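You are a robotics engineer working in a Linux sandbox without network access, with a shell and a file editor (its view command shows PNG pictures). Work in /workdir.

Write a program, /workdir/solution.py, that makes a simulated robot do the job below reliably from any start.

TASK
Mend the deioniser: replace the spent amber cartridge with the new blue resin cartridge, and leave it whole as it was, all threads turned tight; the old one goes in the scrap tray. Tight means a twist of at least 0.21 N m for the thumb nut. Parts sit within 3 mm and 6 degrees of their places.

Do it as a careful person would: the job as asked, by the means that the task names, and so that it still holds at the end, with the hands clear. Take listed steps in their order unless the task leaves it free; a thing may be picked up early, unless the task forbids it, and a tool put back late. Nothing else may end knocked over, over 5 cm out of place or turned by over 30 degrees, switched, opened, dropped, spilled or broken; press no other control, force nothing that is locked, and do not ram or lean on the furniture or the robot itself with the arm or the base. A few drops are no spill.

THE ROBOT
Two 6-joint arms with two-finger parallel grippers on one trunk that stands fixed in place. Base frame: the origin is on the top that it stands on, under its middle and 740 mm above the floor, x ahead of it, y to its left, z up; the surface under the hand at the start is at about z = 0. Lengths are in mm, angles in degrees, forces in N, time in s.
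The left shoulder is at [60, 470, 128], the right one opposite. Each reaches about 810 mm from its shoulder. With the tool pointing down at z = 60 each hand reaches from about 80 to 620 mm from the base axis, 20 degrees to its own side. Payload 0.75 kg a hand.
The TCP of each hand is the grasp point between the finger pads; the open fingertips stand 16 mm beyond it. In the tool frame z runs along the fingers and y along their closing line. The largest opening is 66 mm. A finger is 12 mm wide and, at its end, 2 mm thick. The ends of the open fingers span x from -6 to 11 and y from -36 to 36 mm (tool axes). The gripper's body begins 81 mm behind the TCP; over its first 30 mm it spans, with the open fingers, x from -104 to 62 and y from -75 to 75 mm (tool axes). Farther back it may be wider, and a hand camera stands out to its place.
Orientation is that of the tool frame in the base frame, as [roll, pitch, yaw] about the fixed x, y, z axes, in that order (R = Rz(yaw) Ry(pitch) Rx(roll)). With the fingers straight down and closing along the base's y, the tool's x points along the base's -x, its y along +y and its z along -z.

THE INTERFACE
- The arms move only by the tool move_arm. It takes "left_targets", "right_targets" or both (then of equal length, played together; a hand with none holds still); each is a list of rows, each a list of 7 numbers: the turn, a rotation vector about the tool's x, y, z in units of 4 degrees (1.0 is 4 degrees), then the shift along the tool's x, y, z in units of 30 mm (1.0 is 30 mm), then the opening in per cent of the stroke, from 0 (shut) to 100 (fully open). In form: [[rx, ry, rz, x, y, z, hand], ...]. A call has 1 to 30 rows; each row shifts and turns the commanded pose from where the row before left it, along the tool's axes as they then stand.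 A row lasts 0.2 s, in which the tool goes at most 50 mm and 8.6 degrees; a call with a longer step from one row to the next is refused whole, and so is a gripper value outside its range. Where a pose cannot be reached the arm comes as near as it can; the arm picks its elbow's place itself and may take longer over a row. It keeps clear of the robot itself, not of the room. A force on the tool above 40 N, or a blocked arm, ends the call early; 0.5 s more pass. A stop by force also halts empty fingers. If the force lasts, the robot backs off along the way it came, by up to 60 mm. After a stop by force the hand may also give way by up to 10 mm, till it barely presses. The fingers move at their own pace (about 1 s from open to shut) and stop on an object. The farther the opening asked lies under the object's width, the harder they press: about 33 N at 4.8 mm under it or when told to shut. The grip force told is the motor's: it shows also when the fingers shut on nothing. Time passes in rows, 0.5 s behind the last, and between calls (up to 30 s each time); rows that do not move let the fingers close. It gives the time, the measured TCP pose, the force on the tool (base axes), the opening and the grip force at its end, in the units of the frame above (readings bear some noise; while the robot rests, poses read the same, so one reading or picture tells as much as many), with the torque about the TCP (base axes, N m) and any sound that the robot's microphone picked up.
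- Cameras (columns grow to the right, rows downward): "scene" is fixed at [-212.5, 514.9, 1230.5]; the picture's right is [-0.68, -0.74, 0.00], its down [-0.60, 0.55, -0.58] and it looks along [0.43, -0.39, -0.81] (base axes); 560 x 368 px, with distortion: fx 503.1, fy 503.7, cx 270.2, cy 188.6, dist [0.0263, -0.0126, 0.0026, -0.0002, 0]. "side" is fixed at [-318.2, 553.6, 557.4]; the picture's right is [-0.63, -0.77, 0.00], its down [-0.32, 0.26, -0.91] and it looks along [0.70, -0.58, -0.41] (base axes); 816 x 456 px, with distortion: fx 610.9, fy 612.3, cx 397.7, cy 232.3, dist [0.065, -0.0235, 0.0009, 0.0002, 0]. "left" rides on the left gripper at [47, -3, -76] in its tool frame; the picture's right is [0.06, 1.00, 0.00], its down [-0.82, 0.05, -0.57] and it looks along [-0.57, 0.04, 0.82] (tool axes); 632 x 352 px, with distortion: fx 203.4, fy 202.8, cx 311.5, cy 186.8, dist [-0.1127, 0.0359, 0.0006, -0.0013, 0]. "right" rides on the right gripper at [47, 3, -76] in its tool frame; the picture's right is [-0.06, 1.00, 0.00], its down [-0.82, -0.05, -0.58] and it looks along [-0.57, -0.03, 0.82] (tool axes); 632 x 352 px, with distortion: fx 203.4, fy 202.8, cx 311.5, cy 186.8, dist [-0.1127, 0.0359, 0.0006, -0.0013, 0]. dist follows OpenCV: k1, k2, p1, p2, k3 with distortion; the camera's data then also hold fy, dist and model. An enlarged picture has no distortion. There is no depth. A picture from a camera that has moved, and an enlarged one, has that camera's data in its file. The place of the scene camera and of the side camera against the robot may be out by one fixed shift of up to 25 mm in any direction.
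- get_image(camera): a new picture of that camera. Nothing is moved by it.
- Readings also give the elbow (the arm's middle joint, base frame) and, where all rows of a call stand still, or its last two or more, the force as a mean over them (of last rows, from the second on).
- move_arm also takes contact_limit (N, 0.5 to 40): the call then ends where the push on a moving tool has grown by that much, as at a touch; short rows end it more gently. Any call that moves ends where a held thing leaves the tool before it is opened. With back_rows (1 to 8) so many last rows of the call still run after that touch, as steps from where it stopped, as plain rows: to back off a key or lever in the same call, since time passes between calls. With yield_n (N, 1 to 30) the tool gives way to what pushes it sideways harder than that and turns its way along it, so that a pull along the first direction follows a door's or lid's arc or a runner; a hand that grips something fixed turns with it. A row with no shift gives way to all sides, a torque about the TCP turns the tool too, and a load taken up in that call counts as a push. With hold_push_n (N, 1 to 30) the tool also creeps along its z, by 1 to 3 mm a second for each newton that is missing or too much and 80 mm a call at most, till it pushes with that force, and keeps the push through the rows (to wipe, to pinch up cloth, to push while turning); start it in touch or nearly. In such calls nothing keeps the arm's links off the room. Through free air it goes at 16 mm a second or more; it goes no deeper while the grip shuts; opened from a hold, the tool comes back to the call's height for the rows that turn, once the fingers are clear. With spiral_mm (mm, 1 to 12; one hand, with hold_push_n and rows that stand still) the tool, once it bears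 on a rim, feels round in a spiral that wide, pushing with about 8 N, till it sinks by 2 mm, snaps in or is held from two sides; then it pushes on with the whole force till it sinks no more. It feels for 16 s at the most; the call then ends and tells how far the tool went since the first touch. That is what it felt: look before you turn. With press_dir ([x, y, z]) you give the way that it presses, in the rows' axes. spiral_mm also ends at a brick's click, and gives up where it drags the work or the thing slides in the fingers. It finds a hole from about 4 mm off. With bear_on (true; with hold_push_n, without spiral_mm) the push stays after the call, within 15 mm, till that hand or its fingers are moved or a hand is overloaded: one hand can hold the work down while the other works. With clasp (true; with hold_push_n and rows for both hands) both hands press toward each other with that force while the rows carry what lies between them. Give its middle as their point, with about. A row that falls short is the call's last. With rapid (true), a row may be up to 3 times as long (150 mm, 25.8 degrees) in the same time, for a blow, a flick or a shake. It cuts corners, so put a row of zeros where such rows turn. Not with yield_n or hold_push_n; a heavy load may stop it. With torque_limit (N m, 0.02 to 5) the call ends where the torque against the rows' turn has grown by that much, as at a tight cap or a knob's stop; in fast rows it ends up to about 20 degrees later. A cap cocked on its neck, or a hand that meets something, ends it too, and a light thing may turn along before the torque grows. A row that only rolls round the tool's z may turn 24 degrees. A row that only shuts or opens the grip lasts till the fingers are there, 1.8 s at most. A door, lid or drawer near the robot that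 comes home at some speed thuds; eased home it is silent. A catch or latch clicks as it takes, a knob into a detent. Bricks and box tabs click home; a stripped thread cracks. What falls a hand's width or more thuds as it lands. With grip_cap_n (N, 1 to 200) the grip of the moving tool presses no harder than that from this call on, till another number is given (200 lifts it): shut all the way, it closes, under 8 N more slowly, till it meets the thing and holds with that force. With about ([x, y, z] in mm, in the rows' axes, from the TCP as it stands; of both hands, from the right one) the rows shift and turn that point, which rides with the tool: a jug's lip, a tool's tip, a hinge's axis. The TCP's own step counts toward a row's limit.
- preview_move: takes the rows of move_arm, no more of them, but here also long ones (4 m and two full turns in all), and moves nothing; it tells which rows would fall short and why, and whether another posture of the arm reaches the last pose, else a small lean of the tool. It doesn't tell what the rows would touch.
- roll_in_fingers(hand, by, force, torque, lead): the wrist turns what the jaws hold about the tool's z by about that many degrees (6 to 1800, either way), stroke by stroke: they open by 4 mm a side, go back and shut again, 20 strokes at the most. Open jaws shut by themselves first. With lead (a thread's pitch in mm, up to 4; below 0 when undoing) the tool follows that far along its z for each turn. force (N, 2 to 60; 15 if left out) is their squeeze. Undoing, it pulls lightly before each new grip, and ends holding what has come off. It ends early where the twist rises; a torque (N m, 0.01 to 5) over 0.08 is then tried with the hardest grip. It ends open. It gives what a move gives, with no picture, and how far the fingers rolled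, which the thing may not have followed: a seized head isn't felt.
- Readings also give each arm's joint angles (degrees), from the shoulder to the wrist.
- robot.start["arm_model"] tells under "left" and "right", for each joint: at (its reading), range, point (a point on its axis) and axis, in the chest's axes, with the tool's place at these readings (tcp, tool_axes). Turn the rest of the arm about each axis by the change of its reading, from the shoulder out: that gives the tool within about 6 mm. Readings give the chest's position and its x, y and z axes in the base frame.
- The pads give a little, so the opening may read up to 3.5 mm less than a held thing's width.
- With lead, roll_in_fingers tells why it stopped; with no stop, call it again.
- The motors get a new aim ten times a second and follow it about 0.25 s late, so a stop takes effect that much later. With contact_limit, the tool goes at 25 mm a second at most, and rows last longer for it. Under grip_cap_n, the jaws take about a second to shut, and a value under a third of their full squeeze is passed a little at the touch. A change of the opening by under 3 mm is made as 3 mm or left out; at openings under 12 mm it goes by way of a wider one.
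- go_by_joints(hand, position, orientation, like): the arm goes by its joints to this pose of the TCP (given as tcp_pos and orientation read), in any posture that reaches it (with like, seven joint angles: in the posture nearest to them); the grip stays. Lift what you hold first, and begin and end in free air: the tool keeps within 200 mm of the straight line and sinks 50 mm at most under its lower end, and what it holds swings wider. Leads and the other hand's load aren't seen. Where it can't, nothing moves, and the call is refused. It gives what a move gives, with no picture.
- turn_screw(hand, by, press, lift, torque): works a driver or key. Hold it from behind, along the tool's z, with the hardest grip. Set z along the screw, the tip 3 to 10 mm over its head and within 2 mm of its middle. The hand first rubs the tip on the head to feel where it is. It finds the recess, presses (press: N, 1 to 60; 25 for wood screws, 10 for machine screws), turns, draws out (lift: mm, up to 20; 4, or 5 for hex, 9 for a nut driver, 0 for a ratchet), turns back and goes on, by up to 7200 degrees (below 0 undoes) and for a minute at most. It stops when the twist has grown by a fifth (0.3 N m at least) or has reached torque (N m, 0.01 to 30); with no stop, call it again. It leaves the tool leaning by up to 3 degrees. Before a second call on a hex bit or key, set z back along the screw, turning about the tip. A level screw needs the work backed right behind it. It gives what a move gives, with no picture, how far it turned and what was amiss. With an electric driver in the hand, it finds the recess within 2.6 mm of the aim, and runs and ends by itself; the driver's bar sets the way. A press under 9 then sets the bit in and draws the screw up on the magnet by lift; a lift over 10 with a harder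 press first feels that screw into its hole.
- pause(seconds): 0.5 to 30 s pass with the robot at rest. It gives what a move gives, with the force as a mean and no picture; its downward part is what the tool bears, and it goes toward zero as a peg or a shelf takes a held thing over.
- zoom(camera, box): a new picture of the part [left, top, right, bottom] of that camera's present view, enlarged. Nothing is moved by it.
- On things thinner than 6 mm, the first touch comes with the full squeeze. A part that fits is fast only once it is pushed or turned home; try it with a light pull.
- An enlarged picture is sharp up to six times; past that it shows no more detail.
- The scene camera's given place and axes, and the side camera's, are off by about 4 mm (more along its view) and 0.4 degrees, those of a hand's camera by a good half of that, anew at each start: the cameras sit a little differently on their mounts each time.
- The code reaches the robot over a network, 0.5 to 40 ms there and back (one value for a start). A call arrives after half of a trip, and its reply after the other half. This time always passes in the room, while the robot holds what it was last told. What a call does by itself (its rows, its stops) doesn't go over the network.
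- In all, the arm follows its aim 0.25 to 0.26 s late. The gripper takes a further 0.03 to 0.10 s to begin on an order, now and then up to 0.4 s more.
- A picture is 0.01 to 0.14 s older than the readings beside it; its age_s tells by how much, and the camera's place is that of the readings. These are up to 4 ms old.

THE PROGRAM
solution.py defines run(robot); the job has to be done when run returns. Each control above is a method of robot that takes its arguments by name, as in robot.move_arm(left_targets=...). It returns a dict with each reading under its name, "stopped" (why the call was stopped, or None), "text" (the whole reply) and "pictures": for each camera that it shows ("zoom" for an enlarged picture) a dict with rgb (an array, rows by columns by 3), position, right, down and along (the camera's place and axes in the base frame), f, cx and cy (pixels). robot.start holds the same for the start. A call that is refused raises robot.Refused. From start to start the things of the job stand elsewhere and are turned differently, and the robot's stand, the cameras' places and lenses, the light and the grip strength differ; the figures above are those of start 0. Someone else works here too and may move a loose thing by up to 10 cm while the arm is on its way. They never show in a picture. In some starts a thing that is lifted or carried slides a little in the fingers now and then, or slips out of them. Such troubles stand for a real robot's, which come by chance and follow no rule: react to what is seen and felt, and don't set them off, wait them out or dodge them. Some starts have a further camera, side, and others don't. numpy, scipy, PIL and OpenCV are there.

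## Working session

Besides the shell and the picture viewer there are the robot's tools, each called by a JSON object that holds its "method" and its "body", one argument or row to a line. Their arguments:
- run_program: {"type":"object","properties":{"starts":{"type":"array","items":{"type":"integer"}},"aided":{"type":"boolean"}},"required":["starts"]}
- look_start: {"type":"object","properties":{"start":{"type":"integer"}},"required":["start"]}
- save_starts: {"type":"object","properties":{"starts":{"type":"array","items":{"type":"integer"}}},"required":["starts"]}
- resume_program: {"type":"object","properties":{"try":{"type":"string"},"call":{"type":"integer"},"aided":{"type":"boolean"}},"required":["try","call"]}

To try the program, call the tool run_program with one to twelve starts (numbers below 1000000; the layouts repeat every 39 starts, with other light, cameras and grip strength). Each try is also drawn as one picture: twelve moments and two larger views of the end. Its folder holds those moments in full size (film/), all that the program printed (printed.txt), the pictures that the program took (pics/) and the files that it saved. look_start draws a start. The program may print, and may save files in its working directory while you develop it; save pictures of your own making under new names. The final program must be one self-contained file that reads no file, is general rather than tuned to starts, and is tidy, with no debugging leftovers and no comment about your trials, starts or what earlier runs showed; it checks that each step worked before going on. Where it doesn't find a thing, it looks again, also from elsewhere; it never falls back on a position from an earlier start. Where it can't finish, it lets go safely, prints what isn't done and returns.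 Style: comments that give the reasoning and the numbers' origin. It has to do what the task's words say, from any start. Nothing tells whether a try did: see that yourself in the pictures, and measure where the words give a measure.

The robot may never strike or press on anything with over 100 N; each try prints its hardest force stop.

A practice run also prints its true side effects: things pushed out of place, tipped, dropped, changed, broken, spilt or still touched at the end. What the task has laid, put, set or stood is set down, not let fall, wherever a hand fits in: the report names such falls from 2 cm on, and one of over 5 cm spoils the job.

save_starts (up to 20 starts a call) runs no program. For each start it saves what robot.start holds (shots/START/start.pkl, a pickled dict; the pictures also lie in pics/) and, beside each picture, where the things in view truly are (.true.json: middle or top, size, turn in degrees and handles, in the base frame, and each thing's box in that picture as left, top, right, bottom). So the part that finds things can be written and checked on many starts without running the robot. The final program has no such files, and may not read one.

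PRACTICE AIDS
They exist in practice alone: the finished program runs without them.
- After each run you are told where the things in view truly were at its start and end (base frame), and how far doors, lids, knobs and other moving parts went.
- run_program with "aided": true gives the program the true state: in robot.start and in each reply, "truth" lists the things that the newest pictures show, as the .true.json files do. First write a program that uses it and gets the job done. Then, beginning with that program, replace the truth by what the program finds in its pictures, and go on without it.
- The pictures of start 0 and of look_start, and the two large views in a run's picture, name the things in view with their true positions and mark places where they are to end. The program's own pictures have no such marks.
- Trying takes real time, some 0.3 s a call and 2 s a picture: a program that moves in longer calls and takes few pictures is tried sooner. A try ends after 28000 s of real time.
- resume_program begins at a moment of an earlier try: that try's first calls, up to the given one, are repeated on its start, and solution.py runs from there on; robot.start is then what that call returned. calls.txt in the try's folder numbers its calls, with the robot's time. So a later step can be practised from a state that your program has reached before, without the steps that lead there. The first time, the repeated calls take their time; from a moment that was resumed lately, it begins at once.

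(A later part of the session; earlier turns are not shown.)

```bash
cd /workdir && cat src/a_geom.py src/c_arm.py
```

```text
"""Mend the deioniser: swap the spent amber cartridge for the blue one.

The left arm does the whole job. It takes off the thumb nuts, the sleeves and the head and sets them
on free table, moves the seal from the amber cartridge to the blue one (which comes without), stands
the amber one in the scrap tray and the blue one in the cup, and builds the rest up again.

Every place comes from the hand camera: known shapes are fitted to the edges in its pictures. The same
fits calibrate the arm, whose readings are some degrees off. Units are mm, N and N m; angles are in
radians inside, and in degrees where a name or a comment says so. Poses are 4 x 4 matrices.
"""
import itertools
from collections import namedtuple

import cv2
import numpy as np
from numpy.linalg import inv, norm, solve
from scipy.spatial.transform import Rotation


class Trouble(Exception):
    """A step cannot be done."""


class Slipped(Trouble):
    """The part is no longer between the fingers."""


# ---------------------------------------------------------------- poses

def rotation(vector):
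    return cv2.Rodrigues(np.array(vector, float))[0]


def rotvec(R):
    return Rotation.from_matrix(R).as_rotvec()


def frame(R=np.eye(3), p=(0, 0, 0)):
    T = np.eye(4)
    T[:3, :3], T[:3, 3] = R, p
    return T


def at(x, y, z=0, yaw=0):
    """An upright pose; yaw in degrees."""
    return frame(rotation([0, 0, np.radians(yaw)]), [x, y, z])


def pitch(degrees):
    return frame(rotation([0, np.radians(degrees), 0]))


def hand_pose(p, yaw, lean=0):
    """Fingers down at p, the camera looking towards yaw; lean swings the fingertips that way (degrees)."""
    return at(*p, yaw) @ pitch(180 - lean)


def heading(T):
    """The yaw of an upright pose or a hand pose, in degrees."""
    return np.degrees(np.arctan2(-T[0, 1], T[1, 1]))


def wrap(degrees):
    return (degrees + 180) % 360 - 180


def apply(T, points):
    return np.asarray(points, float) @ T[:3, :3].T + T[:3, 3]


def unit(v):
    return v / np.maximum(norm(v, axis=-1, keepdims=True), 1e-9)


def gap(A, B):
    """Shift and turn that take B to A, in base axes."""
    return np.r_[A[:3, 3] - B[:3, 3], rotvec(A[:3, :3] @ B[:3, :3].T)]


def nudge(T, step):
    return frame(rotation(step[3:]) @ T[:3, :3], T[:3, 3] + step[:3])


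def raised(T, dz):
    return at(0, 0, dz) @ T


def twist(step, centre):
    """The motion that turns by step[3:] about centre and shifts by step[:3]."""
    R = rotation(step[3:])
    return frame(R, centre - R @ centre + step[:3])


# ---------------------------------------------------------------- the parts

# Colours are multiples of the table's grey, which takes out the light and the camera's colour cast.
TABLE, BRASS, SLATE, BEIGE, BLACK, WHITE, STEEL, AMBER, BLUE, RED, HOLE = np.array([
    (1, 1, 1), (.95, .68, .18), (.48, .51, .56), (1.1, 1.08, .98), (.27, .27, .27), (1.25, 1.25, 1.25),
    (.85, .85, .87), (1.3, .75, .2), (.35, .45, 1.15), (.85, .22, .18), (.2, .2, .2)])


def can(radius, z0, z1, colour, x=0, y=0):
    return 'can', np.array([x, y, (z0 + z1) / 2]), np.array([radius, radius, (z1 - z0) / 2]), colour


def box(length, width, z0, z1, colour):
    return 'box', np.array([0, 0, (z0 + z1) / 2]), np.array([length / 2, width / 2, (z1 - z0) / 2]), colour


def cartridge(colour):
    return [can(20, 0, 11, WHITE), can(19.95, 11, 59.4, colour), can(20, 59.4, 69.5, WHITE),
            can(6.95, 69.5, 83.2, WHITE)]


# Outlines as the cameras see them, measured by triangulation; z = 0 is each part's underside.
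SHAPES = {
    'base': [box(239.2, 83.9, 1, 22, BEIGE)] + [can(3.9, 22, 133.5, STEEL, x) for x in (-100, 100)]
            + [can(24.15, 22, 32.1, BLACK, x) for x in (-58, 0, 58)],
    'carbon': cartridge(BLACK), 'fine': cartridge(WHITE), 'amber': cartridge(AMBER), 'blue': cartridge(BLUE),
    'seal': [can(13.5, 0, 5, RED), can(7.5, 4.9, 5.02, HOLE)],
    'head': [box(229.6, 41.6, .4, 16, SLATE)],
    'sleeve': [can(9.8, 0, 9.8, STEEL), can(5.4, 9.7, 9.82, HOLE)],
    'nut': [can(8.5, 0, 5.3, BRASS), can(14.95, 5.3, 16, BRASS), can(4.2, 15.9, 16.02, HOLE)],
    'tray': [box(89, 123, 1, 23, RED), box(73, 139, 1, 23, RED)] + [can(8, 1, 23, RED, x, y) for x in (-36.5, 36.5) for y in (-61.5, 61.5)],
}
# Where each part belongs in the frame of the base: x runs from the carbon to the fine filter cartridge.
HOME = {
    'base': at(0, 0), 'carbon': at(-58, 0, 22), 'fine': at(58, 0, 22), 'amber': at(0, 0, 22), 'blue': at(0, 0, 22),
    'seal 1': at(-58, 0, 92), 'seal': at(0, 0, 92), 'seal 2': at(58, 0, 92), 'head': at(0, 0, 97),
    'sleeve 1': at(-100, 0, 113), 'sleeve 2': at(100, 0, 113), 'nut 1': at(-100, 0, 123), 'nut 2': at(100, 0, 123),
}
SEAL_ON_CARTRIDGE = [can(13.5, 69.5, 75, RED)]
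ROD_TOP, CUP_TOP, SPIGOT_TOP, SHOULDER_OF_CARTRIDGE = 134, 32, 84, 70


def kind(name):
    return name.split()[0]


def shape(name):
    return SHAPES[kind(name)]


def height(name):
    return max(centre[2] + half[2] for _, centre, half, _ in shape(name))


def distance(points, parts):
    """How far each point is from the nearest of parts, a list of (solids, pose); below 0 inside."""
    nearest = np.full(points.shape[:-1], np.inf)
    for solids, T in parts:
        local = apply(inv(T), points)
        for form, centre, half, _ in solids:
            d = abs(local - centre) - half
            if form == 'can':
                d = np.stack([norm((local - centre)[..., :2], axis=-1) - half[0], d[..., 2]], -1)
            nearest = np.minimum(nearest, norm(np.maximum(d, 0), axis=-1) + np.minimum(d.max(-1), 0))
    return nearest


# ---------------------------------------------------------------- the arm

JOINTS = [0, 1, 3, 4, 5, 6]  # the third of the seven readings is no joint
TIP = 18.4  # the fingertips touch down this far beyond the TCP
# What the filter estimates, with its spread at the start: the offsets of the six joints, the sag of
# three, the table's height and slope, the tool's offset, a rest that is good only near one pose, and
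# x, y and yaw of the deioniser.
UNKNOWN = np.r_[np.radians([.5, .6, .6, 2.5, 2.5, 2.5, .3, .3, .3]), 1.5, np.radians([.2, .2]),
                .5, .5, 1, np.radians([.3] * 3), .4, .4, .4, np.radians([.12] * 3), 1, 1, .01]
LOCAL, DEVICE = slice(18, 24), slice(24, 27)
# A joint stops short of its aim by its friction; this much the stopping place varies from move to move.
SCATTER = np.radians([.09, .15, .17, .1, .13, .11])


class Arm:
    """The left arm: its true pose from readings and pictures, and moves that allow for sag and friction."""

    def __init__(self, robot):
        self.robot = robot
        model, chest = robot.start['arm_model']['left'], np.array(robot.start['chest position'])
        self.axes = unit(np.array(model['axis'], float)[JOINTS])
        self.points = np.array(model['point'])[JOINTS] + chest
        self.zero, self.limits = np.radians(model['at'])[JOINTS], np.radians(model['range'])[JOINTS]
        self.tool = frame(Rotation.from_matrix(np.transpose(model['tool_axes'])).as_matrix(), model['tcp'] + chest)
        self.shoulder = self.points[1]
        self.state, self.cov, self.origin = np.zeros(len(UNKNOWN)), np.diag(UNKNOWN ** 2), np.eye(4)
        self.mount, self.whole, self.opening = np.eye(4), None, 66
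        # Per joint: how its sag differs from the usual one, and its friction as a multiple of the usual one.
        self.habit = np.tile([0., 1], (6, 1))
        self.habit_cov = np.tile(np.diag([np.radians(.3), .25]) ** 2, (6, 1, 1))
        self.read = None
        self.take(robot.start)
        self.command = self.read

    # -- where it is

    def take(self, reply):
        read = frame(Rotation.from_euler('xyz', reply['left_orientation'], degrees=True).as_matrix(), reply['left_tcp_pos'])
        if self.read is not None:  # what was learnt about one pose fades with the way from it
            moved = gap(read, self.read)
            keep = np.exp(-norm(moved[:3]) / 150 - norm(moved[3:]) / 1.5)
            self.state[LOCAL] *= keep
            self.cov[LOCAL] *= keep
            self.cov[:, LOCAL] *= keep
            self.cov[LOCAL, LOCAL] += np.diag(UNKNOWN[LOCAL] ** 2) * (1 - keep ** 2)
            self.habit_cov[:, 0, 0] += np.radians(norm(moved[:3]) / 800 + norm(moved[3:]) / 12) ** 2 + 1e-7
        self.read, self.reply = read, reply
        self.q = self.solve(read, np.radians(reply['left_joint angles'])[JOINTS], lambda q: self.chain(q)[0])
        self.width, self.torque = reply['left_grip_width'], reply['left_wrist_torque'][2]
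        self.push = reply.get('left_mean force', reply['left_wrist_force'])[2]

    def chain(self, q):
        """Tool pose and Jacobian as the robot reckons them."""
        G, axes, points = np.eye(4), [], []
        for axis, point, angle in zip(self.axes, self.points, q - self.zero):
            axes.append(G[:3, :3] @ axis)
            points.append(apply(G, point))
            R = rotation(axis * angle)
            G = G @ frame(R, point - R @ point)
        T = G @ self.tool
        return T, np.c_[np.cross(axes, T[:3, 3] - np.array(points)), axes].T

    def true(self, q=None, state=None):
        """The tool's true pose at the readings q."""
        q, x = self.q if q is None else q, self.state if state is None else state
        offsets = x[:6].copy()
        offsets[[1, 2, 4]] += x[6:9] * (self.chain(q)[1][2, [1, 2, 4]] + [300, 250, 0]) / 300  # sag goes with the lever
        table = twist(np.r_[0, 0, x[9:12], 0], np.array([280., 200, 0]))
        return nudge(table @ self.chain(q + offsets)[0] @ twist(x[12:18], np.zeros(3)), x[LOCAL])

    def solve(self, T, q, pose):
        for _ in range(30):
            step = solve(self.chain(q)[1], gap(T, pose(q)))
            q = q + step * min(1, .3 / (abs(step).max() + 1e-9))
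            if abs(step).max() < 5e-5:
                return q
        raise Trouble('a place is out of reach')

    def aim(self, T, near=None):
        """The readings at which the tool truly is at T."""
        return self.solve(T, self.q if near is None else near, self.true)

    def bearing(self, p):
        return np.degrees(np.arctan2(p[1] - self.shoulder[1], p[0] - self.shoulder[0]))

    def radius(self, p):
        return norm(np.asarray(p)[..., :2] - self.shoulder[:2], axis=-1)

    def headroom(self, T):
        """How much higher than T the hand can go.

        The wrist lies 201 mm behind the TCP; the arm is 606 mm long up to it and needs some bend.
        """
        wrist = apply(T, [0, 0, -201])
        return np.sqrt(max(598 ** 2 - self.radius(wrist) ** 2, 0)) + self.shoulder[2] - wrist[2]

    def reaches(self, T):
        """Whether T is neither too far nor too near, and bends the wrist less than its 126 degrees."""
        wrist = apply(T, [0, 0, -201]) - self.shoulder
        rise = np.arctan2(wrist[2], norm(wrist[:2])) - np.arccos(min(1, norm(wrist) / 606))
        forearm = np.r_[np.cos(rise) * unit(wrist[:2]), np.sin(rise)]
        return self.headroom(T) > 0 and norm(wrist[:2]) > 125 and forearm @ T[:3, 2] > np.cos(np.radians(120))

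    # -- calibration by pictures

    def anchor(self, T):
        """Start the estimate of the deioniser's place afresh at T."""
        self.origin = T
        self.state[DEVICE] = self.cov[DEVICE] = self.cov[:, DEVICE] = 0
        self.loosen(15, 5)

    def loosen(self, shift, degrees):
        """Allow that the deioniser may have moved by so much."""
        self.cov[DEVICE, DEVICE] += np.diag([shift, shift, np.radians(degrees)]) ** 2

    def device(self, state=None):
        x, y, yaw = (self.state if state is None else state)[DEVICE]
        return nudge(self.origin, np.array([x, y, 0, 0, 0, yaw]))

    def picture(self, around=None):
        """A view of the hand camera, enlarged about a point in tool axes if one is given."""
        if around is None:
            view = self.whole = View(self.robot.get_image(camera='left')['pictures']['left'])
        else:
            half = np.array([115, 65])
            self.whole.pose = self.whole.local
            corner = np.clip(self.whole.project(np.array(around, float)) - half, 0, self.whole.size - 2 * half)
            reply = self.robot.zoom(camera='left', box=[int(v) for v in np.r_[corner, corner + 2 * half]])
            view = View(reply['pictures']['zoom'], self.whole.grey)
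            view.zoom = view.f[0] / self.whole.f[0]
        view.pose = view.local = self.mount @ inv(self.read) @ view.pose
        view.q, view.width = self.q, self.width
        return view

    def look(self, close=None, whole=True):
        """Views in the base frame: the whole picture, and an enlarged one about the point close."""
        views = [self.picture()] if whole else []
        if close is not None:
            views.append(self.picture(apply(inv(self.true()), close)))
        for view in views:
            view.pose = view.local
            view.hide_fingers(self.width)
        return self.placed(views)

    def placed(self, views):
        for view in views:
            view.pose = self.true(view.q) @ view.local
        return views

    def calibrate_camera(self):
        """The camera sits up to 5 mm off its place on the hand; the fingertips show by how much."""
        views = []
        for opening in (30, 66):
            self.grip(opening)
            views += [self.picture(), self.picture([0, 0, 0])]
        for view in views:
            view.pose = view.local
        fit = Fit(views, finger_edges, views[0].local[:3, 3], spread([2.5] * 3, [.3] * 3), (14, 9, 5, 3, 2, 2))
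        if fit.score > .5:
            self.mount = inv(fit.motion) @ self.mount
        return fit.score > .5

    def sight(self, views, parts, others, reaches):
        """Fit the deioniser, given as parts in its own frame, to views taken at one pose."""
        q, thing = views[0].q, self.device()
        tool = self.true(q)

        def apparent(state):
            motion = tool @ inv(self.true(q, state)) @ self.device(state) @ inv(thing)
            return gap(motion @ tool, tool)
        H = np.transpose([apparent(self.state + 1e-3 * step) / (1e-3 * step.max()) for step in np.diag(UNKNOWN)])
        prior = H @ self.cov @ H.T
        fit = fit_parts(self.placed(views), [(solids, thing @ T) for solids, T in parts], others, tool[:3, 3], prior, reaches)
        fit.prior, fit.gain = prior, self.cov @ H.T @ inv(prior)
        return fit

    def learn(self, fit):
        """A Kalman step: share a fit out between the deioniser's place and the arm's errors."""
        self.state = self.state + fit.gain @ fit.step
        cov = self.cov - fit.gain @ (fit.prior - fit.cov) @ fit.gain.T
        self.cov = (cov + cov.T) / 2

    # -- moving

    def usual(self, q):
        """Each joint's usual sag and friction, as lags behind its aim; the shoulder's grow with the reach."""
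        r = self.radius(self.chain(q)[0][:3, 3])
        return np.radians([[0, .9 - .0037 * r, 0, .15, 0, 0], [.3, max(.3, .0016 * r), .42, .18, .15, .3]]).T

    def sag(self, q):
        return self.usual(q)[:, 0] + self.habit[:, 0]

    def friction(self, q):
        return self.usual(q)[:, 1] * self.habit[:, 1]

    def play(self, poses, openings=None, **options):
        """Command poses, one a row. The robot takes shifts to 0.1 mm, so the same rounding is kept here."""
        rows, trail = [], [self.command]
        for T, opening in zip(poses, openings or [self.opening] * len(poses)):
            step = inv(trail[-1]) @ T
            turn, shift = np.round(np.degrees(rotvec(step[:3, :3])), 2), np.round(step[:3, 3], 1)
            rows.append([*turn / 4, *shift / 30, opening / .66])
            trail.append(trail[-1] @ frame(rotation(np.radians(turn)), shift))
        self.take(self.robot.move_arm(left_targets=np.clip(rows, -100, 100).tolist(), **options))
        self.command, self.opening, stopped = trail[-1], opening, self.reply['stopped']
        if stopped:  # the command then lies on the rows' line, as far along as the tool got
            way = [nudge(a, gap(b, a) * t) for a, b in zip(trail, trail[1:]) for t in np.linspace(0, 1, 25)]
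            self.command = min(way, key=lambda T: norm(gap(T, self.read) * [1, 1, 1, 100, 100, 100]))
            self.habit_cov[:, 0, 0] += np.radians(.5) ** 2
        return stopped

    def send(self, aims, free=True, ways=None):
        """Command joint aims. After a move through free air, learn from the joints that moved in ways."""
        poses = []
        for T in [self.chain(aim)[0] for aim in aims]:
            last = poses[-1] if poses else self.command
            step = gap(T, last)
            n = int(max(norm(step[:3]) / 48, np.degrees(norm(step[3:])) / 8.4)) + 1  # a row's limits
            poses += [nudge(last, step * (i + 1) / n) for i in range(n)]
        for i in range(0, len(poses), 30):
            stopped = self.play(poses[i:i + 30])
            if stopped:
                raise (Slipped if 'left the tool' in stopped else Trouble)(stopped)
        if free and ways is not None:
            usual = self.usual(self.q)
            for j in np.flatnonzero(ways):
                h, P = np.array([1, ways[j] * usual[j, 1]]), self.habit_cov[j]
                gain = P @ h / (h @ P @ h + SCATTER[j] ** 2)
                self.habit[j] += gain * (aims[-1][j] - self.q[j] - usual[j, 0] - h @ self.habit[j])
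                self.habit_cov[j] = P - np.outer(gain, h @ P)

    def follow(self, path, free=True):
        """Go along true poses; each joint is aimed ahead by its sag and, the way it moves, its friction."""
        joints = [self.q]
        for T in path:
            joints.append(self.aim(T, joints[-1]))
        last, joints = joints[-1], np.clip(joints, self.limits[:, 0] + .03, self.limits[:, 1] - .03)
        if (joints[-1] != last).any():
            raise Trouble('a place is out of reach')
        ways = np.sign(np.diff(joints, axis=0)) * (np.ptp(joints, axis=0) > np.radians(.15))
        aims = [q + self.sag(q) + way * self.friction(q) for q, way in zip(joints[1:], ways)]
        steady = (joints[-1] - joints[max(0, len(joints) - 5)]) * ways[-1] > np.radians(.6)
        self.send(aims, free, ways[-1] * steady)

    def glide(self, T, step=12, free=True):
        """Go straight to T in rows of step mm."""
        start = self.true()
        way = gap(T, start)
        n = int(max(norm(way[:3]) / step, np.degrees(norm(way[3:])) / 6)) + 1
        self.follow([nudge(start, way * (i + 1) / n) for i in range(n)], free)

    def settle(self, T, point, tolerance, yaw_degrees=3., tries=14):
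        """Bring a point of the tool within tolerance of where T has it; needs 8 mm of room to the sides.

        A stuck joint cannot creep, it jumps by 0.3 degrees or so. So those joints that can best mend the
        error back off upwards and come again, while the others are left stuck where they are.
        """
        scale = 1 / np.r_[tolerance, tolerance, 2, np.radians([.9, .9, yaw_degrees])]
        for _ in range(tries):
            now, J = self.true(), self.chain(self.q)[1]
            error = scale * np.r_[apply(T, point) - apply(now, point), gap(T, now)[3:]]
            if max(norm(error[:2]), abs(error[2]), norm(error[3:5]), abs(error[5])) < 1:
                return True
            A = scale[:, None] * np.r_[J[:3] + np.cross(J[3:].T, now[:3, :3] @ point).T, J[3:]]

            def plan(chosen):
                step = np.linalg.lstsq(A * chosen, error, rcond=None)[0] * chosen
                return ((error - A @ step) ** 2).sum() + .6 * ((A * SCATTER * chosen) ** 2).sum(), step, chosen
            _, step, chosen = min((plan(np.array(c)) for c in itertools.product((0, 1), repeat=6) if any(c)), key=lambda p: p[0])
            aim, friction = self.q + step + self.sag(self.q), self.friction(self.q) * chosen
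            back = (np.radians(.6) + 2 * friction) * chosen
            self.send([aim - back, aim - back, aim + (friction - back) / 2, aim + friction], ways=chosen)
        return False

    def above(self, T, depth):
        """The pose from which a plunge by depth ends at T."""
        q = self.aim(T)
        q[1] += depth / self.chain(q)[1][2, 1]
        return self.true(q)

    def plunge(self, depth, clear=3, force=7):
        """Go down by depth (up, if below 0) or till something holds with about that force; tells how far.

        Only the shoulder turns. It is about as high as the work, so the way is nearly vertical, and the
        other joints stay stuck and add no error. Its spring gives 0.35 degrees per N m. The first clear
        mm go in one step.
        """
        q, start, way = self.q, self.true()[2, 3], np.sign(depth)
        lever, friction = -self.chain(q)[1][2, 1], self.friction(q)[1]
        aim = q + self.sag(q)
        aim[1] += way * (friction + min(abs(depth), clear) / lever)
        for _ in range(40):
            self.send([aim, aim])
            gone = way * (start - self.true()[2, 3])
            behind = way * (aim[1] - self.q[1] - self.sag(q)[1]) - friction
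            if (gone > abs(depth) - .7 or way * self.push > force + 3
                    or behind > friction / 2 + np.radians(.35e-3 * force * lever)):
                break
            aim[1] += way * np.clip(abs(depth) - gone, 1.5, 2.5) / lever
        return gone

    def roll(self, degrees, dz=0, step=24, **options):
        """Turn about the fingers' axis, clockwise seen from above, and go dz along it."""
        n = int(abs(degrees) / step) + 1
        return self.play([self.command @ at(0, 0, dz * (i + 1) / n, degrees * (i + 1) / n) for i in range(n)], **options)

    def clear_other_hand(self):
        """Move the right hand out to its own side, level, if it is near the left one's work."""
        start = self.robot.start
        way = np.array([0, -400 - start['right_tcp_pos'][1], 0])
        if way[1] < -50:
            n = int(norm(way) / 30) + 1
            shift = Rotation.from_euler('xyz', start['right_orientation'], degrees=True).inv().apply(way) / n / 30
            self.take(self.robot.move_arm(right_targets=[[0, 0, 0, *shift, 100]] * n))

    def relax(self):
        """Aim each joint where it stands, so that the tool neither presses nor springs when it lets go."""
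        self.send([self.q + self.sag(self.q)])

    def grip(self, opening, force=None):
        options = {} if force is None else {'grip_cap_n': force}
        self.play([self.command] * 3, [opening] * 3, **options)
        self.habit_cov[1:3, 0, 0] += np.radians(.15) ** 2  # the load may change
```

```bash
cd /workdir && cat src/d_bench.py src/e_job.py
```

```text
# ---------------------------------------------------------------- the bench

# The underside of the gripper's body, from its data sheet.
BODY = np.array([(x, y, -81) for x in np.linspace(-104, 62, 12) for y in np.linspace(-75, 75, 11)])
# Standpoints for the first look (x, y, yaw, lean) at z = 300, over all that stands on the table. Two
# places, since a cartridge seen from straight above hides its colour; the second list is for looking again.
SURVEY = ([(230, 340, -15, -15), (230, 340, -15, 12), (250, 120, 10, 12), (250, 120, 10, -15)],
          [(220, 60, -60, 15), (300, 200, -20, 25), (340, 380, 20, 20), (300, 260, -150, 5)])
ROLL = 160  # the wrist rolls 175 degrees either way; the rest is left for its offset and for leaning


def fingers(opening):
    corners = [(piece + [0, opening / 2, 0]) * [1, side, 1] for piece in FINGER for side in (-1, 1)]
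    return np.concatenate([(P[:, None] * t + P * (1 - t))[np.triu_indices(len(P))] for P in corners for t in (.3, .7)])


def rim(name):
    """Points on a part's edges, in its own frame."""
    return np.concatenate([outline(solid, solid[1], 12)[0] for solid in shape(name)])


def middle(name, T):
    return apply(T, [0, 0, height(name) / 2])


class Bench:
    """What is where, kept up to date by looking, and the ways between."""

    def __init__(self, robot):
        self.arm = Arm(robot)
        self.mounted = {name: T for name, T in HOME.items() if name != 'blue'}  # in the frame of the base
        self.loose = {}  # in the robot's frame
        self.held, self.hold = None, None  # a name, and its pose in the tool frame
        self.floor, self.seal_rides = None, False

    def pose(self, name):
        if name == self.held:
            return self.arm.true() @ self.hold
        return self.loose[name] if name in self.loose else self.arm.device() @ self.mounted[name]

    def solids(self, name):
        return shape(name) + SEAL_ON_CARTRIDGE * (name == 'blue' and self.seal_rides)

    def parts(self, *without):
        return [(self.solids(name), self.pose(name)) for name in [*self.mounted, *self.loose, self.held] if name not in (None, *without)]

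    # -- finding

    def survey(self):
        """Find the deioniser, the new cartridge and the tray, calibrate the arm and map the free table."""
        arm, views = self.arm, []
        arm.clear_other_hand()
        if not (arm.calibrate_camera() or arm.calibrate_camera()):
            raise Trouble('the hand camera does not show the fingertips')
        for standpoints in SURVEY:
            for x, y, yaw, lean in standpoints:
                self.travel(hand_pose([x, y, 300], yaw, lean))
                views += arm.look()
            fixed = [View(arm.robot.get_image(camera=name)['pictures'][name])
                     for name in ('scene', 'side') if name in arm.robot.start['pictures']]
            if not self.calibrate(self.search('base', views + fixed, Floor.CENTRE, Floor.RADIUS), views):
                continue
            for name in ('blue', 'tray'):
                found = (self.search(name, arm.placed(views), Floor.CENTRE, Floor.RADIUS)
                         or self.search(name, fixed, Floor.CENTRE, Floor.RADIUS))
                if found:
                    self.loose[name] = found[0]
            if len(self.loose) == 2:
                self.floor = Floor(views, self.parts())
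                return
        raise Trouble('the deioniser, the blue cartridge and the tray were not all found')

    def marks(self):
        """The parts by whose colours the deioniser is told from above."""
        names = ('head', 'nut 1', 'nut 2') if 'head' in self.mounted else ('seal 1', 'seal 2')
        return [(shape(name), self.mounted[name]) for name in names if name in self.mounted]

    def assembly(self):
        return [(self.solids(name), T) for name, T in self.mounted.items()]

    def search(self, name, views, centre, radius):
        """Poses on the table, the likeliest first, at which a patch of colour and the edges both show a thing."""
        whole = name == 'base'
        parts = self.assembly() if whole else [(self.solids(name), np.eye(4))]
        others = [] if whole else self.parts(name)
        found = []
        for view in views:
            for T in patches(view, self.marks() if whole else parts, others, centre, radius, 1 if whole else 4):
                if kind(name) in ('blue', 'amber'):  # the colour shows on the wall that faces the camera
                    T = at(*(T[:2, 3] + 12 * unit(T[:2, 3] - view.pose[:2, 3])))
                for T in [T, T @ at(0, 0, 0, 180)][:1 + whole]:
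                    prior = spread([10, 10, 8], [2, 2, 5]) if whole else spread([10, 10, 2], [.5, .5, 5])
                    fit = fit_parts([view], [(solids, T @ P) for solids, P in parts], others, T[:3, 3], prior, (10, 6, 4, 3))
                    T = at(*(fit.motion @ T)[:2, 3], 0, heading(fit.motion @ T))
                    if fit.score > .5 and fit.count > 12 and distance(middle(name, T), others) > 2:
                        found.append((fit.count * fit.score, T))
        return [T for _, T in sorted(found, key=lambda item: -item[0])]

    def calibrate(self, places, views):
        """Look at the deioniser from both sides; its known shape shows how the hand truly stands."""
        arm = self.arm
        for place in places[:3]:
            arm.anchor(place)
            seen = 0
            for side in (90, -90, 45, -135):
                T = self.viewpoint(apply(arm.device(), [0, 0, 100]), 160, heading(arm.device()) + side)
                self.travel(T)
                views += arm.look()
                seen += self.sight(views[-1:], (16, 10, 6, 3, 3)) if seen else self.regain(views[-1:])
                if seen == 2:
                    return True
        return False

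    def viewpoint(self, target, far, yaw):
        """A reachable pose near that yaw, with target in the camera's clear strip, far mm beyond the TCP."""
        def pose(turn, lean):
            # The strip's middle is 11 degrees off the fingers' axis; a held part hides that, but not what is beside it.
            x, y = np.array([.12, .55] if self.held else [.2, 0]) * (far + 76)
            return hand_pose(target, yaw + turn, lean) @ at(x - 47, y, -far)
        options = sorted(itertools.product(range(-180, 180, 20), (12, 0, -12, 24)), key=lambda o: abs(o[0]) + 2 * abs(o[1] - 12))
        for T in itertools.starmap(pose, options):
            if self.arm.reaches(T) and abs(self.posture(T)[6]) < ROLL and self.clearance(T) > 15:
                return T
        raise Trouble('there is no place to look from')

    def sight(self, views, reaches=(7, 4, 2, 2)):
        """Bring the arm's calibration and the deioniser's place up to date, if the views show it as expected."""
        fit = self.arm.sight(views, self.assembly(), self.parts(*self.mounted), reaches)
        if fit.score > .5 and fit.count > 60:
            self.arm.learn(fit)
            self.arm.placed(views)
            return True
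        return False

    def regain(self, views):
        """Find the deioniser afresh, near where it was thought to be."""
        before = self.arm.device()
        for T in self.search('base', views[:1], before[:2, 3], 130):
            self.arm.anchor(T)
            if self.sight(views, (16, 10, 6, 3, 3)):
                return True
        self.arm.anchor(before)
        return False

    def examine(self, name, views, shift, degrees, reaches=(9, 6, 4, 2, 2), farther=()):
        """The pose at which the views show a part, given how far it may be from the expected one; or None.

        Unless the first fit is a clear one, the fit is also started from the poses farther.
        """
        prior, others = spread(shift, degrees, self.arm.true() if name == self.held else np.eye(4)), self.parts(name)
        best, merit = None, 0
        for i, T in enumerate([self.pose(name), *farther]):
            fit = fit_parts(views, [(self.solids(name), T)], others, middle(name, T), prior, reaches, .25)
            if fit.score > .5 and fit.count > 12 and fit.score * fit.count > merit:
                best, merit = fit.motion @ T, fit.score * fit.count * 1.1  # a later one has to be clearly better
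                if i == 0 and fit.score > .62:
                    break
        return best

    # -- getting about

    def clearance(self, T, opening=66, ignore=()):
        """How far the hand at T, with what it holds, is from the things on the table."""
        points = [BODY, fingers(opening)] + ([apply(self.hold, rim(self.held))] if self.held else [])
        points = apply(T, np.concatenate(points))
        nearest = distance(points, self.parts(self.held, *ignore)).min()
        if self.floor:  # what is not known is taken to rise like the instruction board: by 1.9 to 1, up to 240
            high = points[points[:, 2] > 60]
            nearest = min(nearest, np.maximum(self.floor.room(high) + high[:, 2] / 1.9, high[:, 2] - 240).min())
        return nearest

    def posture(self, T):
        """Place, tilt and the wrist's roll of a hand pose. Ways run straight in these, so never past the roll's end."""
        tilt = unit(np.cross([0, 0, -1], T[:3, 2])) * np.arccos(min(1, -T[2, 2]))
        return np.r_[T[:3, 3], tilt, wrap(heading(frame(rotation(-tilt)) @ T) - self.arm.bearing(T[:3, 3]))]

    def way(self, a, b):
        """Poses from one posture to another, 30 mm or 7 degrees apart, kept off the shoulder and within reach."""
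        arm, d = self.arm, b - a
        n = int(max(norm(d[:3]) / 30, np.degrees(norm(d[3:6])) / 5, abs(d[6]) / 7) + .98)
        nearest = min(180, arm.radius(a), arm.radius(b))
        poses = []
        for c in np.linspace(a, b, n + 1)[1:]:
            c[:2] = arm.shoulder[:2] + (c[:2] - arm.shoulder[:2]) * max(1, nearest / arm.radius(c))
            T = nudge(hand_pose(c[:3], c[6] + arm.bearing(c)), np.r_[0, 0, 0, c[3:6]])
            poses.append(raised(T, min(0, arm.headroom(T))))
        return poses

    def travel(self, T):
        """Up, across and down to T, at the lowest height that clears everything by 20 mm."""
        arm, now = self.arm, self.arm.true()
        a, b = self.posture(now), self.posture(T)
        ways = []
        for z in np.arange(0, 240, 15) + max(a[2], b[2]):
            up, over = np.r_[a[:2], z, a[3:]], np.r_[b[:2], z, b[3:]]
            across = self.way(up, over)
            room = min([self.clearance(P, arm.width) for P in across[:-1] if self.floor] + [20])
            ways.append((room, -z, up, across, over))
            if room == 20:
                break
        room, _, up, across, over = max(ways, key=lambda way: way[:2])
        if room < 3:
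            raise Trouble('there is no free way for the hand')
        up[2], over[2] = min(up[2], a[2] + max(0, arm.headroom(now))), min(over[2], b[2] + arm.headroom(T))
        arm.follow(self.way(a, up) + across + self.way(over, b) or [T])
# ---------------------------------------------------------------- handling

# How each part is handled. above: the TCP's height over its underside, so that the fingertips hold its
# widest band and stay off what it stands on. along: where it lies along the tool's x; the pads' tips are
# centred at 3.7, but a nut has to be on the roll axis. way: how far it goes down its rod or spigot, or
# into its cup. aim: about half of the play that it has there.
Grip = namedtuple('Grip', 'above along width opening force way aim')
GRIPS = {'nut': Grip(21.5, 0, 30, 48, 20, 11, .6), 'sleeve': Grip(20.3, 3.5, 19.6, 38, 15, 21, .7),
         'seal': Grip(19, 3.7, 27, 36, 18, 14, .4), 'head': Grip(21, 2, 41.6, 62, 40, 37, .6),
         'amber': Grip(62, 2, 40, 56, 25, 10, .8), 'blue': Grip(62, 2, 40, 60, 25, 10, .8)}
# What a part touches in the deioniser; the fingers cannot keep away from these.
NEIGHBOURS = {'nut': ('sleeve 1', 'sleeve 2', 'head'), 'sleeve': ('head', 'base'), 'seal': ('amber', 'blue'),
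              'head': ('amber', 'blue', 'seal'), 'amber': (), 'blue': ('base',)}


def grip_of(name):
    return GRIPS[kind(name)]


def upright(T):
    return at(*T[:3, 3], heading(T))


class Handler(Bench):
    """Picking parts up and setting them down."""

    def tool_poses(self, name, T, hold):
        """The hand's poses that have a part at T with that hold, over the turns that leave the part alike."""
        turns = (0, 180) if name == 'head' else range(0, 360, 15)
        return [T @ at(0, 0, 0, turn) @ inv(hold) for turn in turns]

    def choose(self, name, poses, lift, roll=None):
        """Of the poses, the one nearest to roll; without it, the one with most room, then with the least rolling."""
        arm, ignore = self.arm, (name,) if name in self.loose else (name, *NEIGHBOURS[kind(name)])
        poses = [T for T in poses if abs(self.posture(T)[6]) < ROLL and arm.reaches(T) and arm.reaches(raised(T, lift))]
        if not poses:
            raise Trouble(f'the {name} is out of reach')
        if roll is not None:
            return min(poses, key=lambda T: abs(self.posture(T)[6] - roll))
        roll = self.posture(arm.true())[6]
        return max(poses, key=lambda T: min(self.clearance(T, grip_of(name).opening, ignore), 25) - abs(self.posture(T)[6] - roll) / 100)

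    def usual_hold(self, name, lean=0):
        grip = grip_of(name)
        return inv(hand_pose([0, 0, grip.above], 0, lean) @ at(-grip.along, 0))

    def note(self, name, T):
        if name in self.mounted:
            self.mounted[name] = inv(self.arm.device()) @ T
        else:
            self.loose[name] = T

    def locate(self, name, views=None):
        """Look at a part from where the hand is and note its place; False if it is not about where it was."""
        T = self.pose(name)
        views = views or self.arm.look(None if name == 'tray' else middle(name, T))
        if name in self.loose:
            around = [at(x, y) @ T for x, y in itertools.product((0, -11, 11), repeat=2) if x or y]
            T = self.examine(name, views, [5, 5, .5], [.3, .3, 4], farther=around)
        else:  # it can be off its place by its play alone
            T = self.examine(name, views, [1, 1, .3], [.2, .2, .5], (4, 2, 2)) if self.sight(views) else None
        if T is not None:
            self.note(name, upright(T))
        return T is not None

    def seek(self, name):
        """A thing is not where it was: look for it from higher up, from up to three sides."""
        arm, centre = self.arm, self.pose(name)[:3, 3]
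        for turn in (0, 120, -120):
            self.travel(self.viewpoint(centre, 260 - centre[2] / 2, arm.bearing(centre) + turn))
            views = arm.look()
            if name in self.mounted:
                if self.sight(views) or self.regain(views):
                    return
            else:
                found = self.search(name, views, centre[:2], 200)
                if found:
                    self.loose[name] = found[0]
                    return
        raise Trouble(f'the {name} was not found again')

    def approach(self, name, lean=0, roll=None):
        """Bring the open fingers down beside a part."""
        arm, grip = self.arm, grip_of(name)
        depth = min(height(name), SHOULDER_OF_CARTRIDGE) - (grip.above - TIP) + 4  # from 4 mm over the part's full width
        for _ in range(5):
            before = self.pose(name)
            poses = self.tool_poses(name, before, self.usual_hold(name, lean))
            grasp = self.choose(name, poses, depth + 6, 0 if lean else roll)  # a lean helps only away from the shoulder
            over = raised(grasp, min(depth + 25, arm.headroom(grasp)))
            self.travel(over)
            arm.grip(grip.opening)
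            if not self.locate(name):
                self.seek(name)
                continue
            now = self.pose(name)
            grasp = (now @ inv(before) if name == 'head' else at(*(now - before)[:3, 3])) @ grasp
            start = arm.above(grasp, depth)
            arm.glide(start)
            arm.settle(start, np.array([0, 0, 12.]), .8 if kind(name) in ('nut', 'seal') else 1.3, 1.5, 6)
            way = arm.true()[2, 3] - grasp[2, 3]
            if arm.plunge(way, way - 1.5, 4) > way - 2.5:
                arm.relax()
                return
            arm.glide(over)
        raise Trouble(f'the fingers do not get round the {name}')

    def holding(self, name):
        return abs(self.arm.width - grip_of(name).width + 1) < 3  # the pads give about 1 mm

    def close_on(self, name, force):
        self.arm.grip(0, force)
        self.arm.relax()
        if not self.holding(name):
            raise Trouble(f'the {name} is not between the fingers')

    def take(self, name, hold):
        """Note a part as held, where the shut fingers must have it."""
        self.held, self.hold = name, hold
        self.hold[1, 3] = 0
        self.mounted.pop(name, None)
        self.loose.pop(name, None)

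    def pick(self, name, lean=0):
        arm, grip = self.arm, grip_of(name)
        if self.held == name:
            return
        self.approach(name, lean)
        self.close_on(name, grip.force)
        lift = grip.way + 10 if name in self.mounted else 20
        self.take(name, inv(arm.true()) @ self.pose(name))
        # One picture cannot tell a shift across from a shift down. Now the height is known, so it shows the first.
        T = self.examine(name, arm.look(middle(name, self.pose(name)), name == 'head'), [1.5, .4, .3], [.5, .5, 1], (5, 3, 2, 2))
        if T is not None:
            self.hold = inv(arm.true()) @ T
        arm.glide(raised(arm.true(), lift), 4, free=False)
        self.check_hold()

    def check_hold(self, views=None):
        """See how far the part has slid and swung between the fingers."""
        name, T = self.held, self.pose(self.held)
        if not self.holding(name):
            raise Slipped(f'the {name} slipped out')
        views = views or self.arm.look(middle(name, T), name == 'head')
        slid = [raised(T, -dz) for dz in (4, 8, 12, 17, 22, -5) if dz < height(name)]
        T = self.examine(name, views, [.15, .3, 3], [.7, 1.5, 1], farther=slid)
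        if T is None:
            T = self.examine(name, views, [2, .4, 3], [.7, 8, 1], farther=slid)
        if T is None:
            raise Trouble(f'the {name} is not held as it was')
        self.hold = inv(self.arm.true()) @ T

    def let_go(self, name):
        arm = self.arm
        arm.relax()
        arm.grip(grip_of(name).opening)
        self.held = None
        arm.glide(raised(arm.true(), min(min(height(name), 40) + 20, arm.headroom(arm.true()))), 8)

    def spot(self, name, keep=()):
        """A free place on the table for a part, near the middle of the arm's reach and clear of the parts keep."""
        arm, others = self.arm, self.parts(self.held) + list(keep)
        cells = self.floor.grid[::3, ::3].reshape(-1, 3)
        cells = cells[(abs(arm.radius(cells) - 345) < 140) & (self.floor.room(cells) > 28)]
        ends = [(x, 0, 8) for x in np.linspace(-95, 95, 7)] if name == 'head' else [(0, 0, 8)]
        rated = []
        for yaw in range(0, 180, 15 if name == 'head' else 180):
            points = cells[:, None] + apply(at(0, 0, 0, yaw), ends)
            room = np.minimum(self.floor.room(points), distance(points, others) - 15).min(1)
            rated += [(min(r, 50) - abs(arm.radius(p) - 320) / 15, at(*p, yaw)) for r, p in zip(room, cells) if r > 32]
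        hold = self.usual_hold(name)
        for _, T in sorted(rated, key=lambda item: -item[0])[:400:4]:
            poses = [P for P in self.tool_poses(name, T, hold)[::1 if name == 'head' else 3] if abs(self.posture(P)[6]) < ROLL]
            if any(self.clearance(P, ignore=(name,)) > 18 for P in poses):
                return T
        raise Trouble(f'there is no free place for the {name}')

    def set_down(self, T, lift=20):
        """Stand the held part at T."""
        arm, name = self.arm, self.held
        goal = self.choose(name, self.tool_poses(name, T, self.hold), lift)
        self.travel(raised(goal, lift))
        self.check_hold()
        start = arm.above(goal, 8)
        arm.glide(start)
        arm.plunge(arm.true()[2, 3] - goal[2, 3] + 6, 7, 4)
        self.loose[name] = at(*self.pose(name)[:2, 3], T[2, 3], heading(self.pose(name)))
        self.let_go(name)

    def park(self):
        """Set the held part on free table; the small ones leave room for the head."""
        keep = [(shape('head'), self.spot('head'))] if 'head' in self.mounted else []
        self.set_down(self.spot(self.held, keep))
```

```bash
cd /workdir && cat src/f_job.py
```

```text
# ---------------------------------------------------------------- the job

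# Where to aim, try after try, if a part lands on a rim: in tool axes, as multiples of the part's aim.
MISSES = [(0, 0), (0, 0), (2, 0), (-2, 0), (0, 2), (0, -2), (2, 2), (-2, -2), (2, -2), (-2, 2)]
LEAD = 1.25  # the pitch of the M8 rods
NUT_FREE = HOME['nut 1'][2, 3] + 6 * LEAD  # a nut has six turns of thread; here it only rests on its rod
SWEEP = 135  # a stroke rolls the wrist from this reading to its opposite
TIGHT = .29  # the 0.21 N m asked for, and three times the noise of a reading
STIFFNESS = .011  # the most that a seated nut's twist grows per degree


class Job(Handler):

    def __init__(self, robot):
        super().__init__(robot)
        self.idle = []  # torque readings while a nut runs freely: the wrist's own friction

    # -- fitting

    def home(self, name):
        return self.pose('blue') @ at(0, 0, SHOULDER_OF_CARTRIDGE) if name == 'seal' else self.arm.device() @ HOME[name]

    def fit_over(self, name, roll=None):
        """Bring the held part over its place and a few mm onto or into it."""
        arm, grip = self.arm, grip_of(name)
        nut = kind(name) == 'nut'
        depth = ROD_TOP - NUT_FREE if nut else 7

        def goal(roll):
            return self.choose(name, self.tool_poses(name, raised(self.home(name), grip.way - depth), self.hold), depth + 18, roll)
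        for miss in MISSES:
            over = raised(goal(roll), depth + 16)
            roll = self.posture(over)[6]
            # The part hides its own place, so the look is taken from a little to the side.
            aside = [at(0, 55), at(0, -55)] if name == 'head' else [at(4 if name == 'seal' else -12, 0)]
            self.travel(next((over @ P for P in aside if arm.reaches(over @ P) and self.clearance(over @ P, arm.width) > 12), over))
            views = arm.look(self.pose(name)[:3, 3])
            self.check_hold(views)
            if not (self.locate('blue', views) if name == 'seal' else self.sight(views)):
                self.seek('blue' if name == 'seal' else 'base')
                continue
            T = goal(roll) @ at(*np.multiply(miss, grip.aim))
            start, yaw = arm.above(T, depth + 5), .3 if name == 'head' else 5  # 0.3 degrees is 0.5 mm at a rod
            arm.glide(start)
            if not arm.settle(start, self.hold[:3, 3], grip.aim, yaw, 8):
                arm.settle(start, self.hold[:3, 3], 1.6 * grip.aim, 1.6 * yaw, 8)
            way = arm.true()[2, 3] - T[2, 3]
            if arm.plunge(way + 2 * nut, 4, 4) > way - depth / 2:
                return
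            arm.glide(raised(arm.true(), 12), 4)
        raise Trouble(f'the {name} does not go onto its place')

    def press_home(self, name):
        """Lower the held part till it bears; tells how far above its place that is."""
        arm, z = self.arm, self.home(name)[2, 3]
        if self.pose(name)[2, 3] > z + 6:
            arm.glide(raised(arm.true(), z + 4 - self.pose(name)[2, 3]), 3, free=False)
        arm.plunge(self.pose(name)[2, 3] - z + 4, 3, 5)
        return self.pose(name)[2, 3] - z

    def seated(self, name, views=None):
        """Look whether a part is in its place: within 2.5 mm and 4 degrees, a little less than is allowed."""
        views = views or self.arm.look(middle(name, self.home(name)))
        self.mounted[name] = HOME[name]
        T = self.examine(name, views, [1, 1, 3], [2, 2, 1]) if self.sight(views) else None
        if T is None:
            return False
        self.note(name, T)
        off = gap(T, self.home(name))
        return norm(off[:3]) < 2.5 and norm(off[3:]) < np.radians(4)

    def put_on(self, name):
        self.pick(name)
        for _ in range(3):
            self.fit_over(name)
            if self.press_home(name) < 3.5:
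                break
            self.arm.glide(raised(self.arm.true(), self.home(name)[2, 3] + grip_of(name).way + 8 - self.pose(name)[2, 3]), 4, free=False)
        else:
            raise Trouble(f'the {name} sticks above its place')
        self.mounted[name] = HOME[name]
        if name == 'blue':
            self.seal_rides, self.mounted['seal'] = False, HOME['seal']
        self.let_go(name)
        if not self.seated(name):
            raise Trouble(f'the {name} is not in its place')

    def move_seal(self):
        """Take the seal over to the blue cartridge. It need not go right down: the head does that."""
        self.pick('seal')
        self.fit_over('seal')
        self.press_home('seal')
        self.loose['seal'] = upright(self.pose('seal'))
        self.let_go('seal')
        views = self.arm.look(self.home('seal')[:3, 3])
        T = self.examine('seal', views, [2, 2, 4], [5, 5, 1]) if self.locate('blue', views) else None
        if T is None or norm(gap(T, self.home('seal'))[:2]) > 3.5:
            raise Trouble('the seal is not on the blue cartridge')
        del self.loose['seal']
        self.seal_rides = True

    # -- the old cartridge

    def in_tray(self):
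        """The place on the tray's floor that is nearest to the shoulder and 10 mm clear of the walls."""
        T = self.pose('tray')
        return T @ at(*np.clip(apply(inv(T), self.arm.shoulder)[:2], [-12, -37], [12, 37]), 4)

    def scrap(self):
        arm = self.arm
        if not self.held:
            self.seek('tray')
        place = self.in_tray()[:3, 3]
        T = at(*place, arm.bearing(place))
        # A far tray is reached by leaning the hand, with 85 mm to spare for clearing its wall.
        self.pick('amber', next((lean for lean in range(0, 35, 5) if arm.headroom(T @ inv(self.usual_hold('amber', lean))) > 85), 35))
        for _ in range(3):
            self.travel(raised(self.choose('amber', self.tool_poses('amber', self.in_tray(), self.hold), 40), 40))
            if self.locate('tray'):
                break
            self.seek('tray')
        self.set_down(self.in_tray(), 40)
        if not self.locate('amber') or (abs(apply(inv(self.pose('tray')), self.pose('amber')[:3, 3])[:2]) > [30, 55]).any():
            raise Trouble('the amber cartridge is not in the tray')

    # -- the nuts

    def turn(self, name, degrees, **options):
        """Turn the gripped nut clockwise and follow its thread; tells why that was stopped, if it was."""
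        arm, before = self.arm, self.arm.q[5]
        stopped = arm.roll(degrees, LEAD * degrees / 360, **options)
        self.mounted[name] = raised(self.mounted[name], LEAD * (arm.q[5] - before) / (2 * np.pi))
        return stopped

    def stroke(self, name, degrees, force, **options):
        """Grip and turn in two halves; easing off between them keeps the hand from dragging the deioniser."""
        self.close_on(name, force)
        for _ in range(2):
            stopped = self.turn(name, degrees / 2, **options)
            if stopped:
                return False
            self.idle.append(abs(self.arm.torque))
            self.arm.relax()
        return True

    def wind_back(self, name, degrees):
        """Open, roll the wrist back to that reading, and follow the nut up or down."""
        arm = self.arm
        arm.grip(GRIPS['nut'].opening)
        arm.roll(np.degrees(arm.q[5]) - degrees)
        way = arm.true()[2, 3] - self.pose(name)[2, 3] - GRIPS['nut'].above
        if abs(way) > 1.7:
            arm.plunge(way - np.sign(way) * .5)

    def unscrew(self, name):
        arm = self.arm
        self.approach(name, roll=-SWEEP)
        for count in range(14):  # eight strokes, unless the fingers slip
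            self.stroke(name, np.degrees(arm.q[5]) - SWEEP, GRIPS['nut'].force if count else 200)
            if self.mounted[name][2, 3] > NUT_FREE + .5:
                self.mounted[name][2, 3] = NUT_FREE
                hold = inv(arm.true()) @ self.pose(name)
                if arm.plunge(-6, 3, 8) > 4.5:
                    break
                arm.relax()
            self.wind_back(name, -SWEEP)
        else:
            raise Trouble(f'the {name} does not come off')
        self.take(name, hold)
        arm.loosen(.7, .4)
        arm.glide(raised(arm.true(), 12))
        self.check_hold()

    def take_off(self, name):
        if name in self.mounted and kind(name) == 'nut':
            self.unscrew(name)
        elif name in self.mounted:
            self.pick(name)
        if self.held:
            self.park()

    def run_down(self, name):
        """Screw a nut on as far as it was. It is not tightened yet: one nut alone would tip the head."""
        arm = self.arm
        self.pick(name)
        self.fit_over(name, SWEEP)
        self.held, self.mounted[name] = None, raised(HOME[name], 6 * LEAD)
        while True:
            left = (self.mounted[name][2, 3] - HOME[name][2, 3]) / LEAD * 360 - 20  # the last 20 degrees are the tightening
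            sweep = np.degrees(arm.q[5]) + SWEEP
            if not self.stroke(name, min(left, sweep), GRIPS['nut'].force, torque_limit=.15) or left < sweep + 10:
                break
            self.wind_back(name, SWEEP)
        self.let_go(name)
        arm.loosen(.7, .4)
        if not self.seated(name):
            raise Trouble(f'the {name} is not screwed down')

    def tighten(self, name):
        """Turn a nut in ever smaller steps till two readings running show it tight; tells how far that was."""
        arm, friction, turned = self.arm, np.median(self.idle), 0
        for _ in range(5):
            self.approach(name, roll=SWEEP)
            self.close_on(name, 200)
            start, twists = arm.true()[:2, 3], [0, TIGHT - .06]
            # Slipping fingers creep off the nut sideways; then, and at the end of the roll, the grip is taken anew.
            while min(twists[-2:]) < TIGHT - .02 and twists[-1] < TIGHT + .07 and np.degrees(arm.q[5]) > -SWEEP \
                    and norm(arm.true()[:2, 3] - start) < 2.5 and self.holding(name):
                step = np.clip((TIGHT - twists[-1]) / STIFFNESS, 4, 15)
                self.turn(name, step)
                turned += step
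                twists.append(arm.torque - friction)
            self.let_go(name)
            if min(twists[-2:]) >= TIGHT - .02 or twists[-1] >= TIGHT + .07:
                return turned
        raise Trouble(f'the {name} does not get tight')

    def tighten_both(self):
        """Tighten the nuts in turn, till one is found still tight after the other was done."""
        self.tighten('nut 2')
        for name in ('nut 1', 'nut 2') * 2:
            if self.tighten(name) < 25:
                return
        raise Trouble('the nuts do not stay tight')

    # -- all of it

    def inspect(self):
        """Look at the deioniser from both sides, and leave the hand high above it."""
        arm, wrong = self.arm, [name for name in self.mounted if kind(name) in ('blue', 'head', 'nut')]
        for side in (90, -90, 45, -135):
            self.travel(self.viewpoint(apply(arm.device(), [0, 0, 100]), 130, heading(arm.device()) + side))
            views = arm.look()
            wrong = [name for name in wrong if not self.seated(name, views)]
            if not wrong:
                return
        raise Trouble('not seen in place: ' + ', '.join(wrong))

    def steps(self):
        return ([('find the things', self.survey)]
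                + [(f'take off the {name}', self.take_off, name) for name in ('nut 1', 'nut 2', 'sleeve 1', 'sleeve 2', 'head')]
                + [('move the seal to the blue cartridge', self.move_seal), ('stand the amber cartridge in the tray', self.scrap)]
                + [(f'put in the {name}', self.put_on, name) for name in ('blue', 'head', 'sleeve 1', 'sleeve 2')]
                + [(f'screw on the {name}', self.run_down, name) for name in ('nut 1', 'nut 2')]
                + [('tighten the nuts', self.tighten_both), ('check the deioniser', self.inspect)])
```

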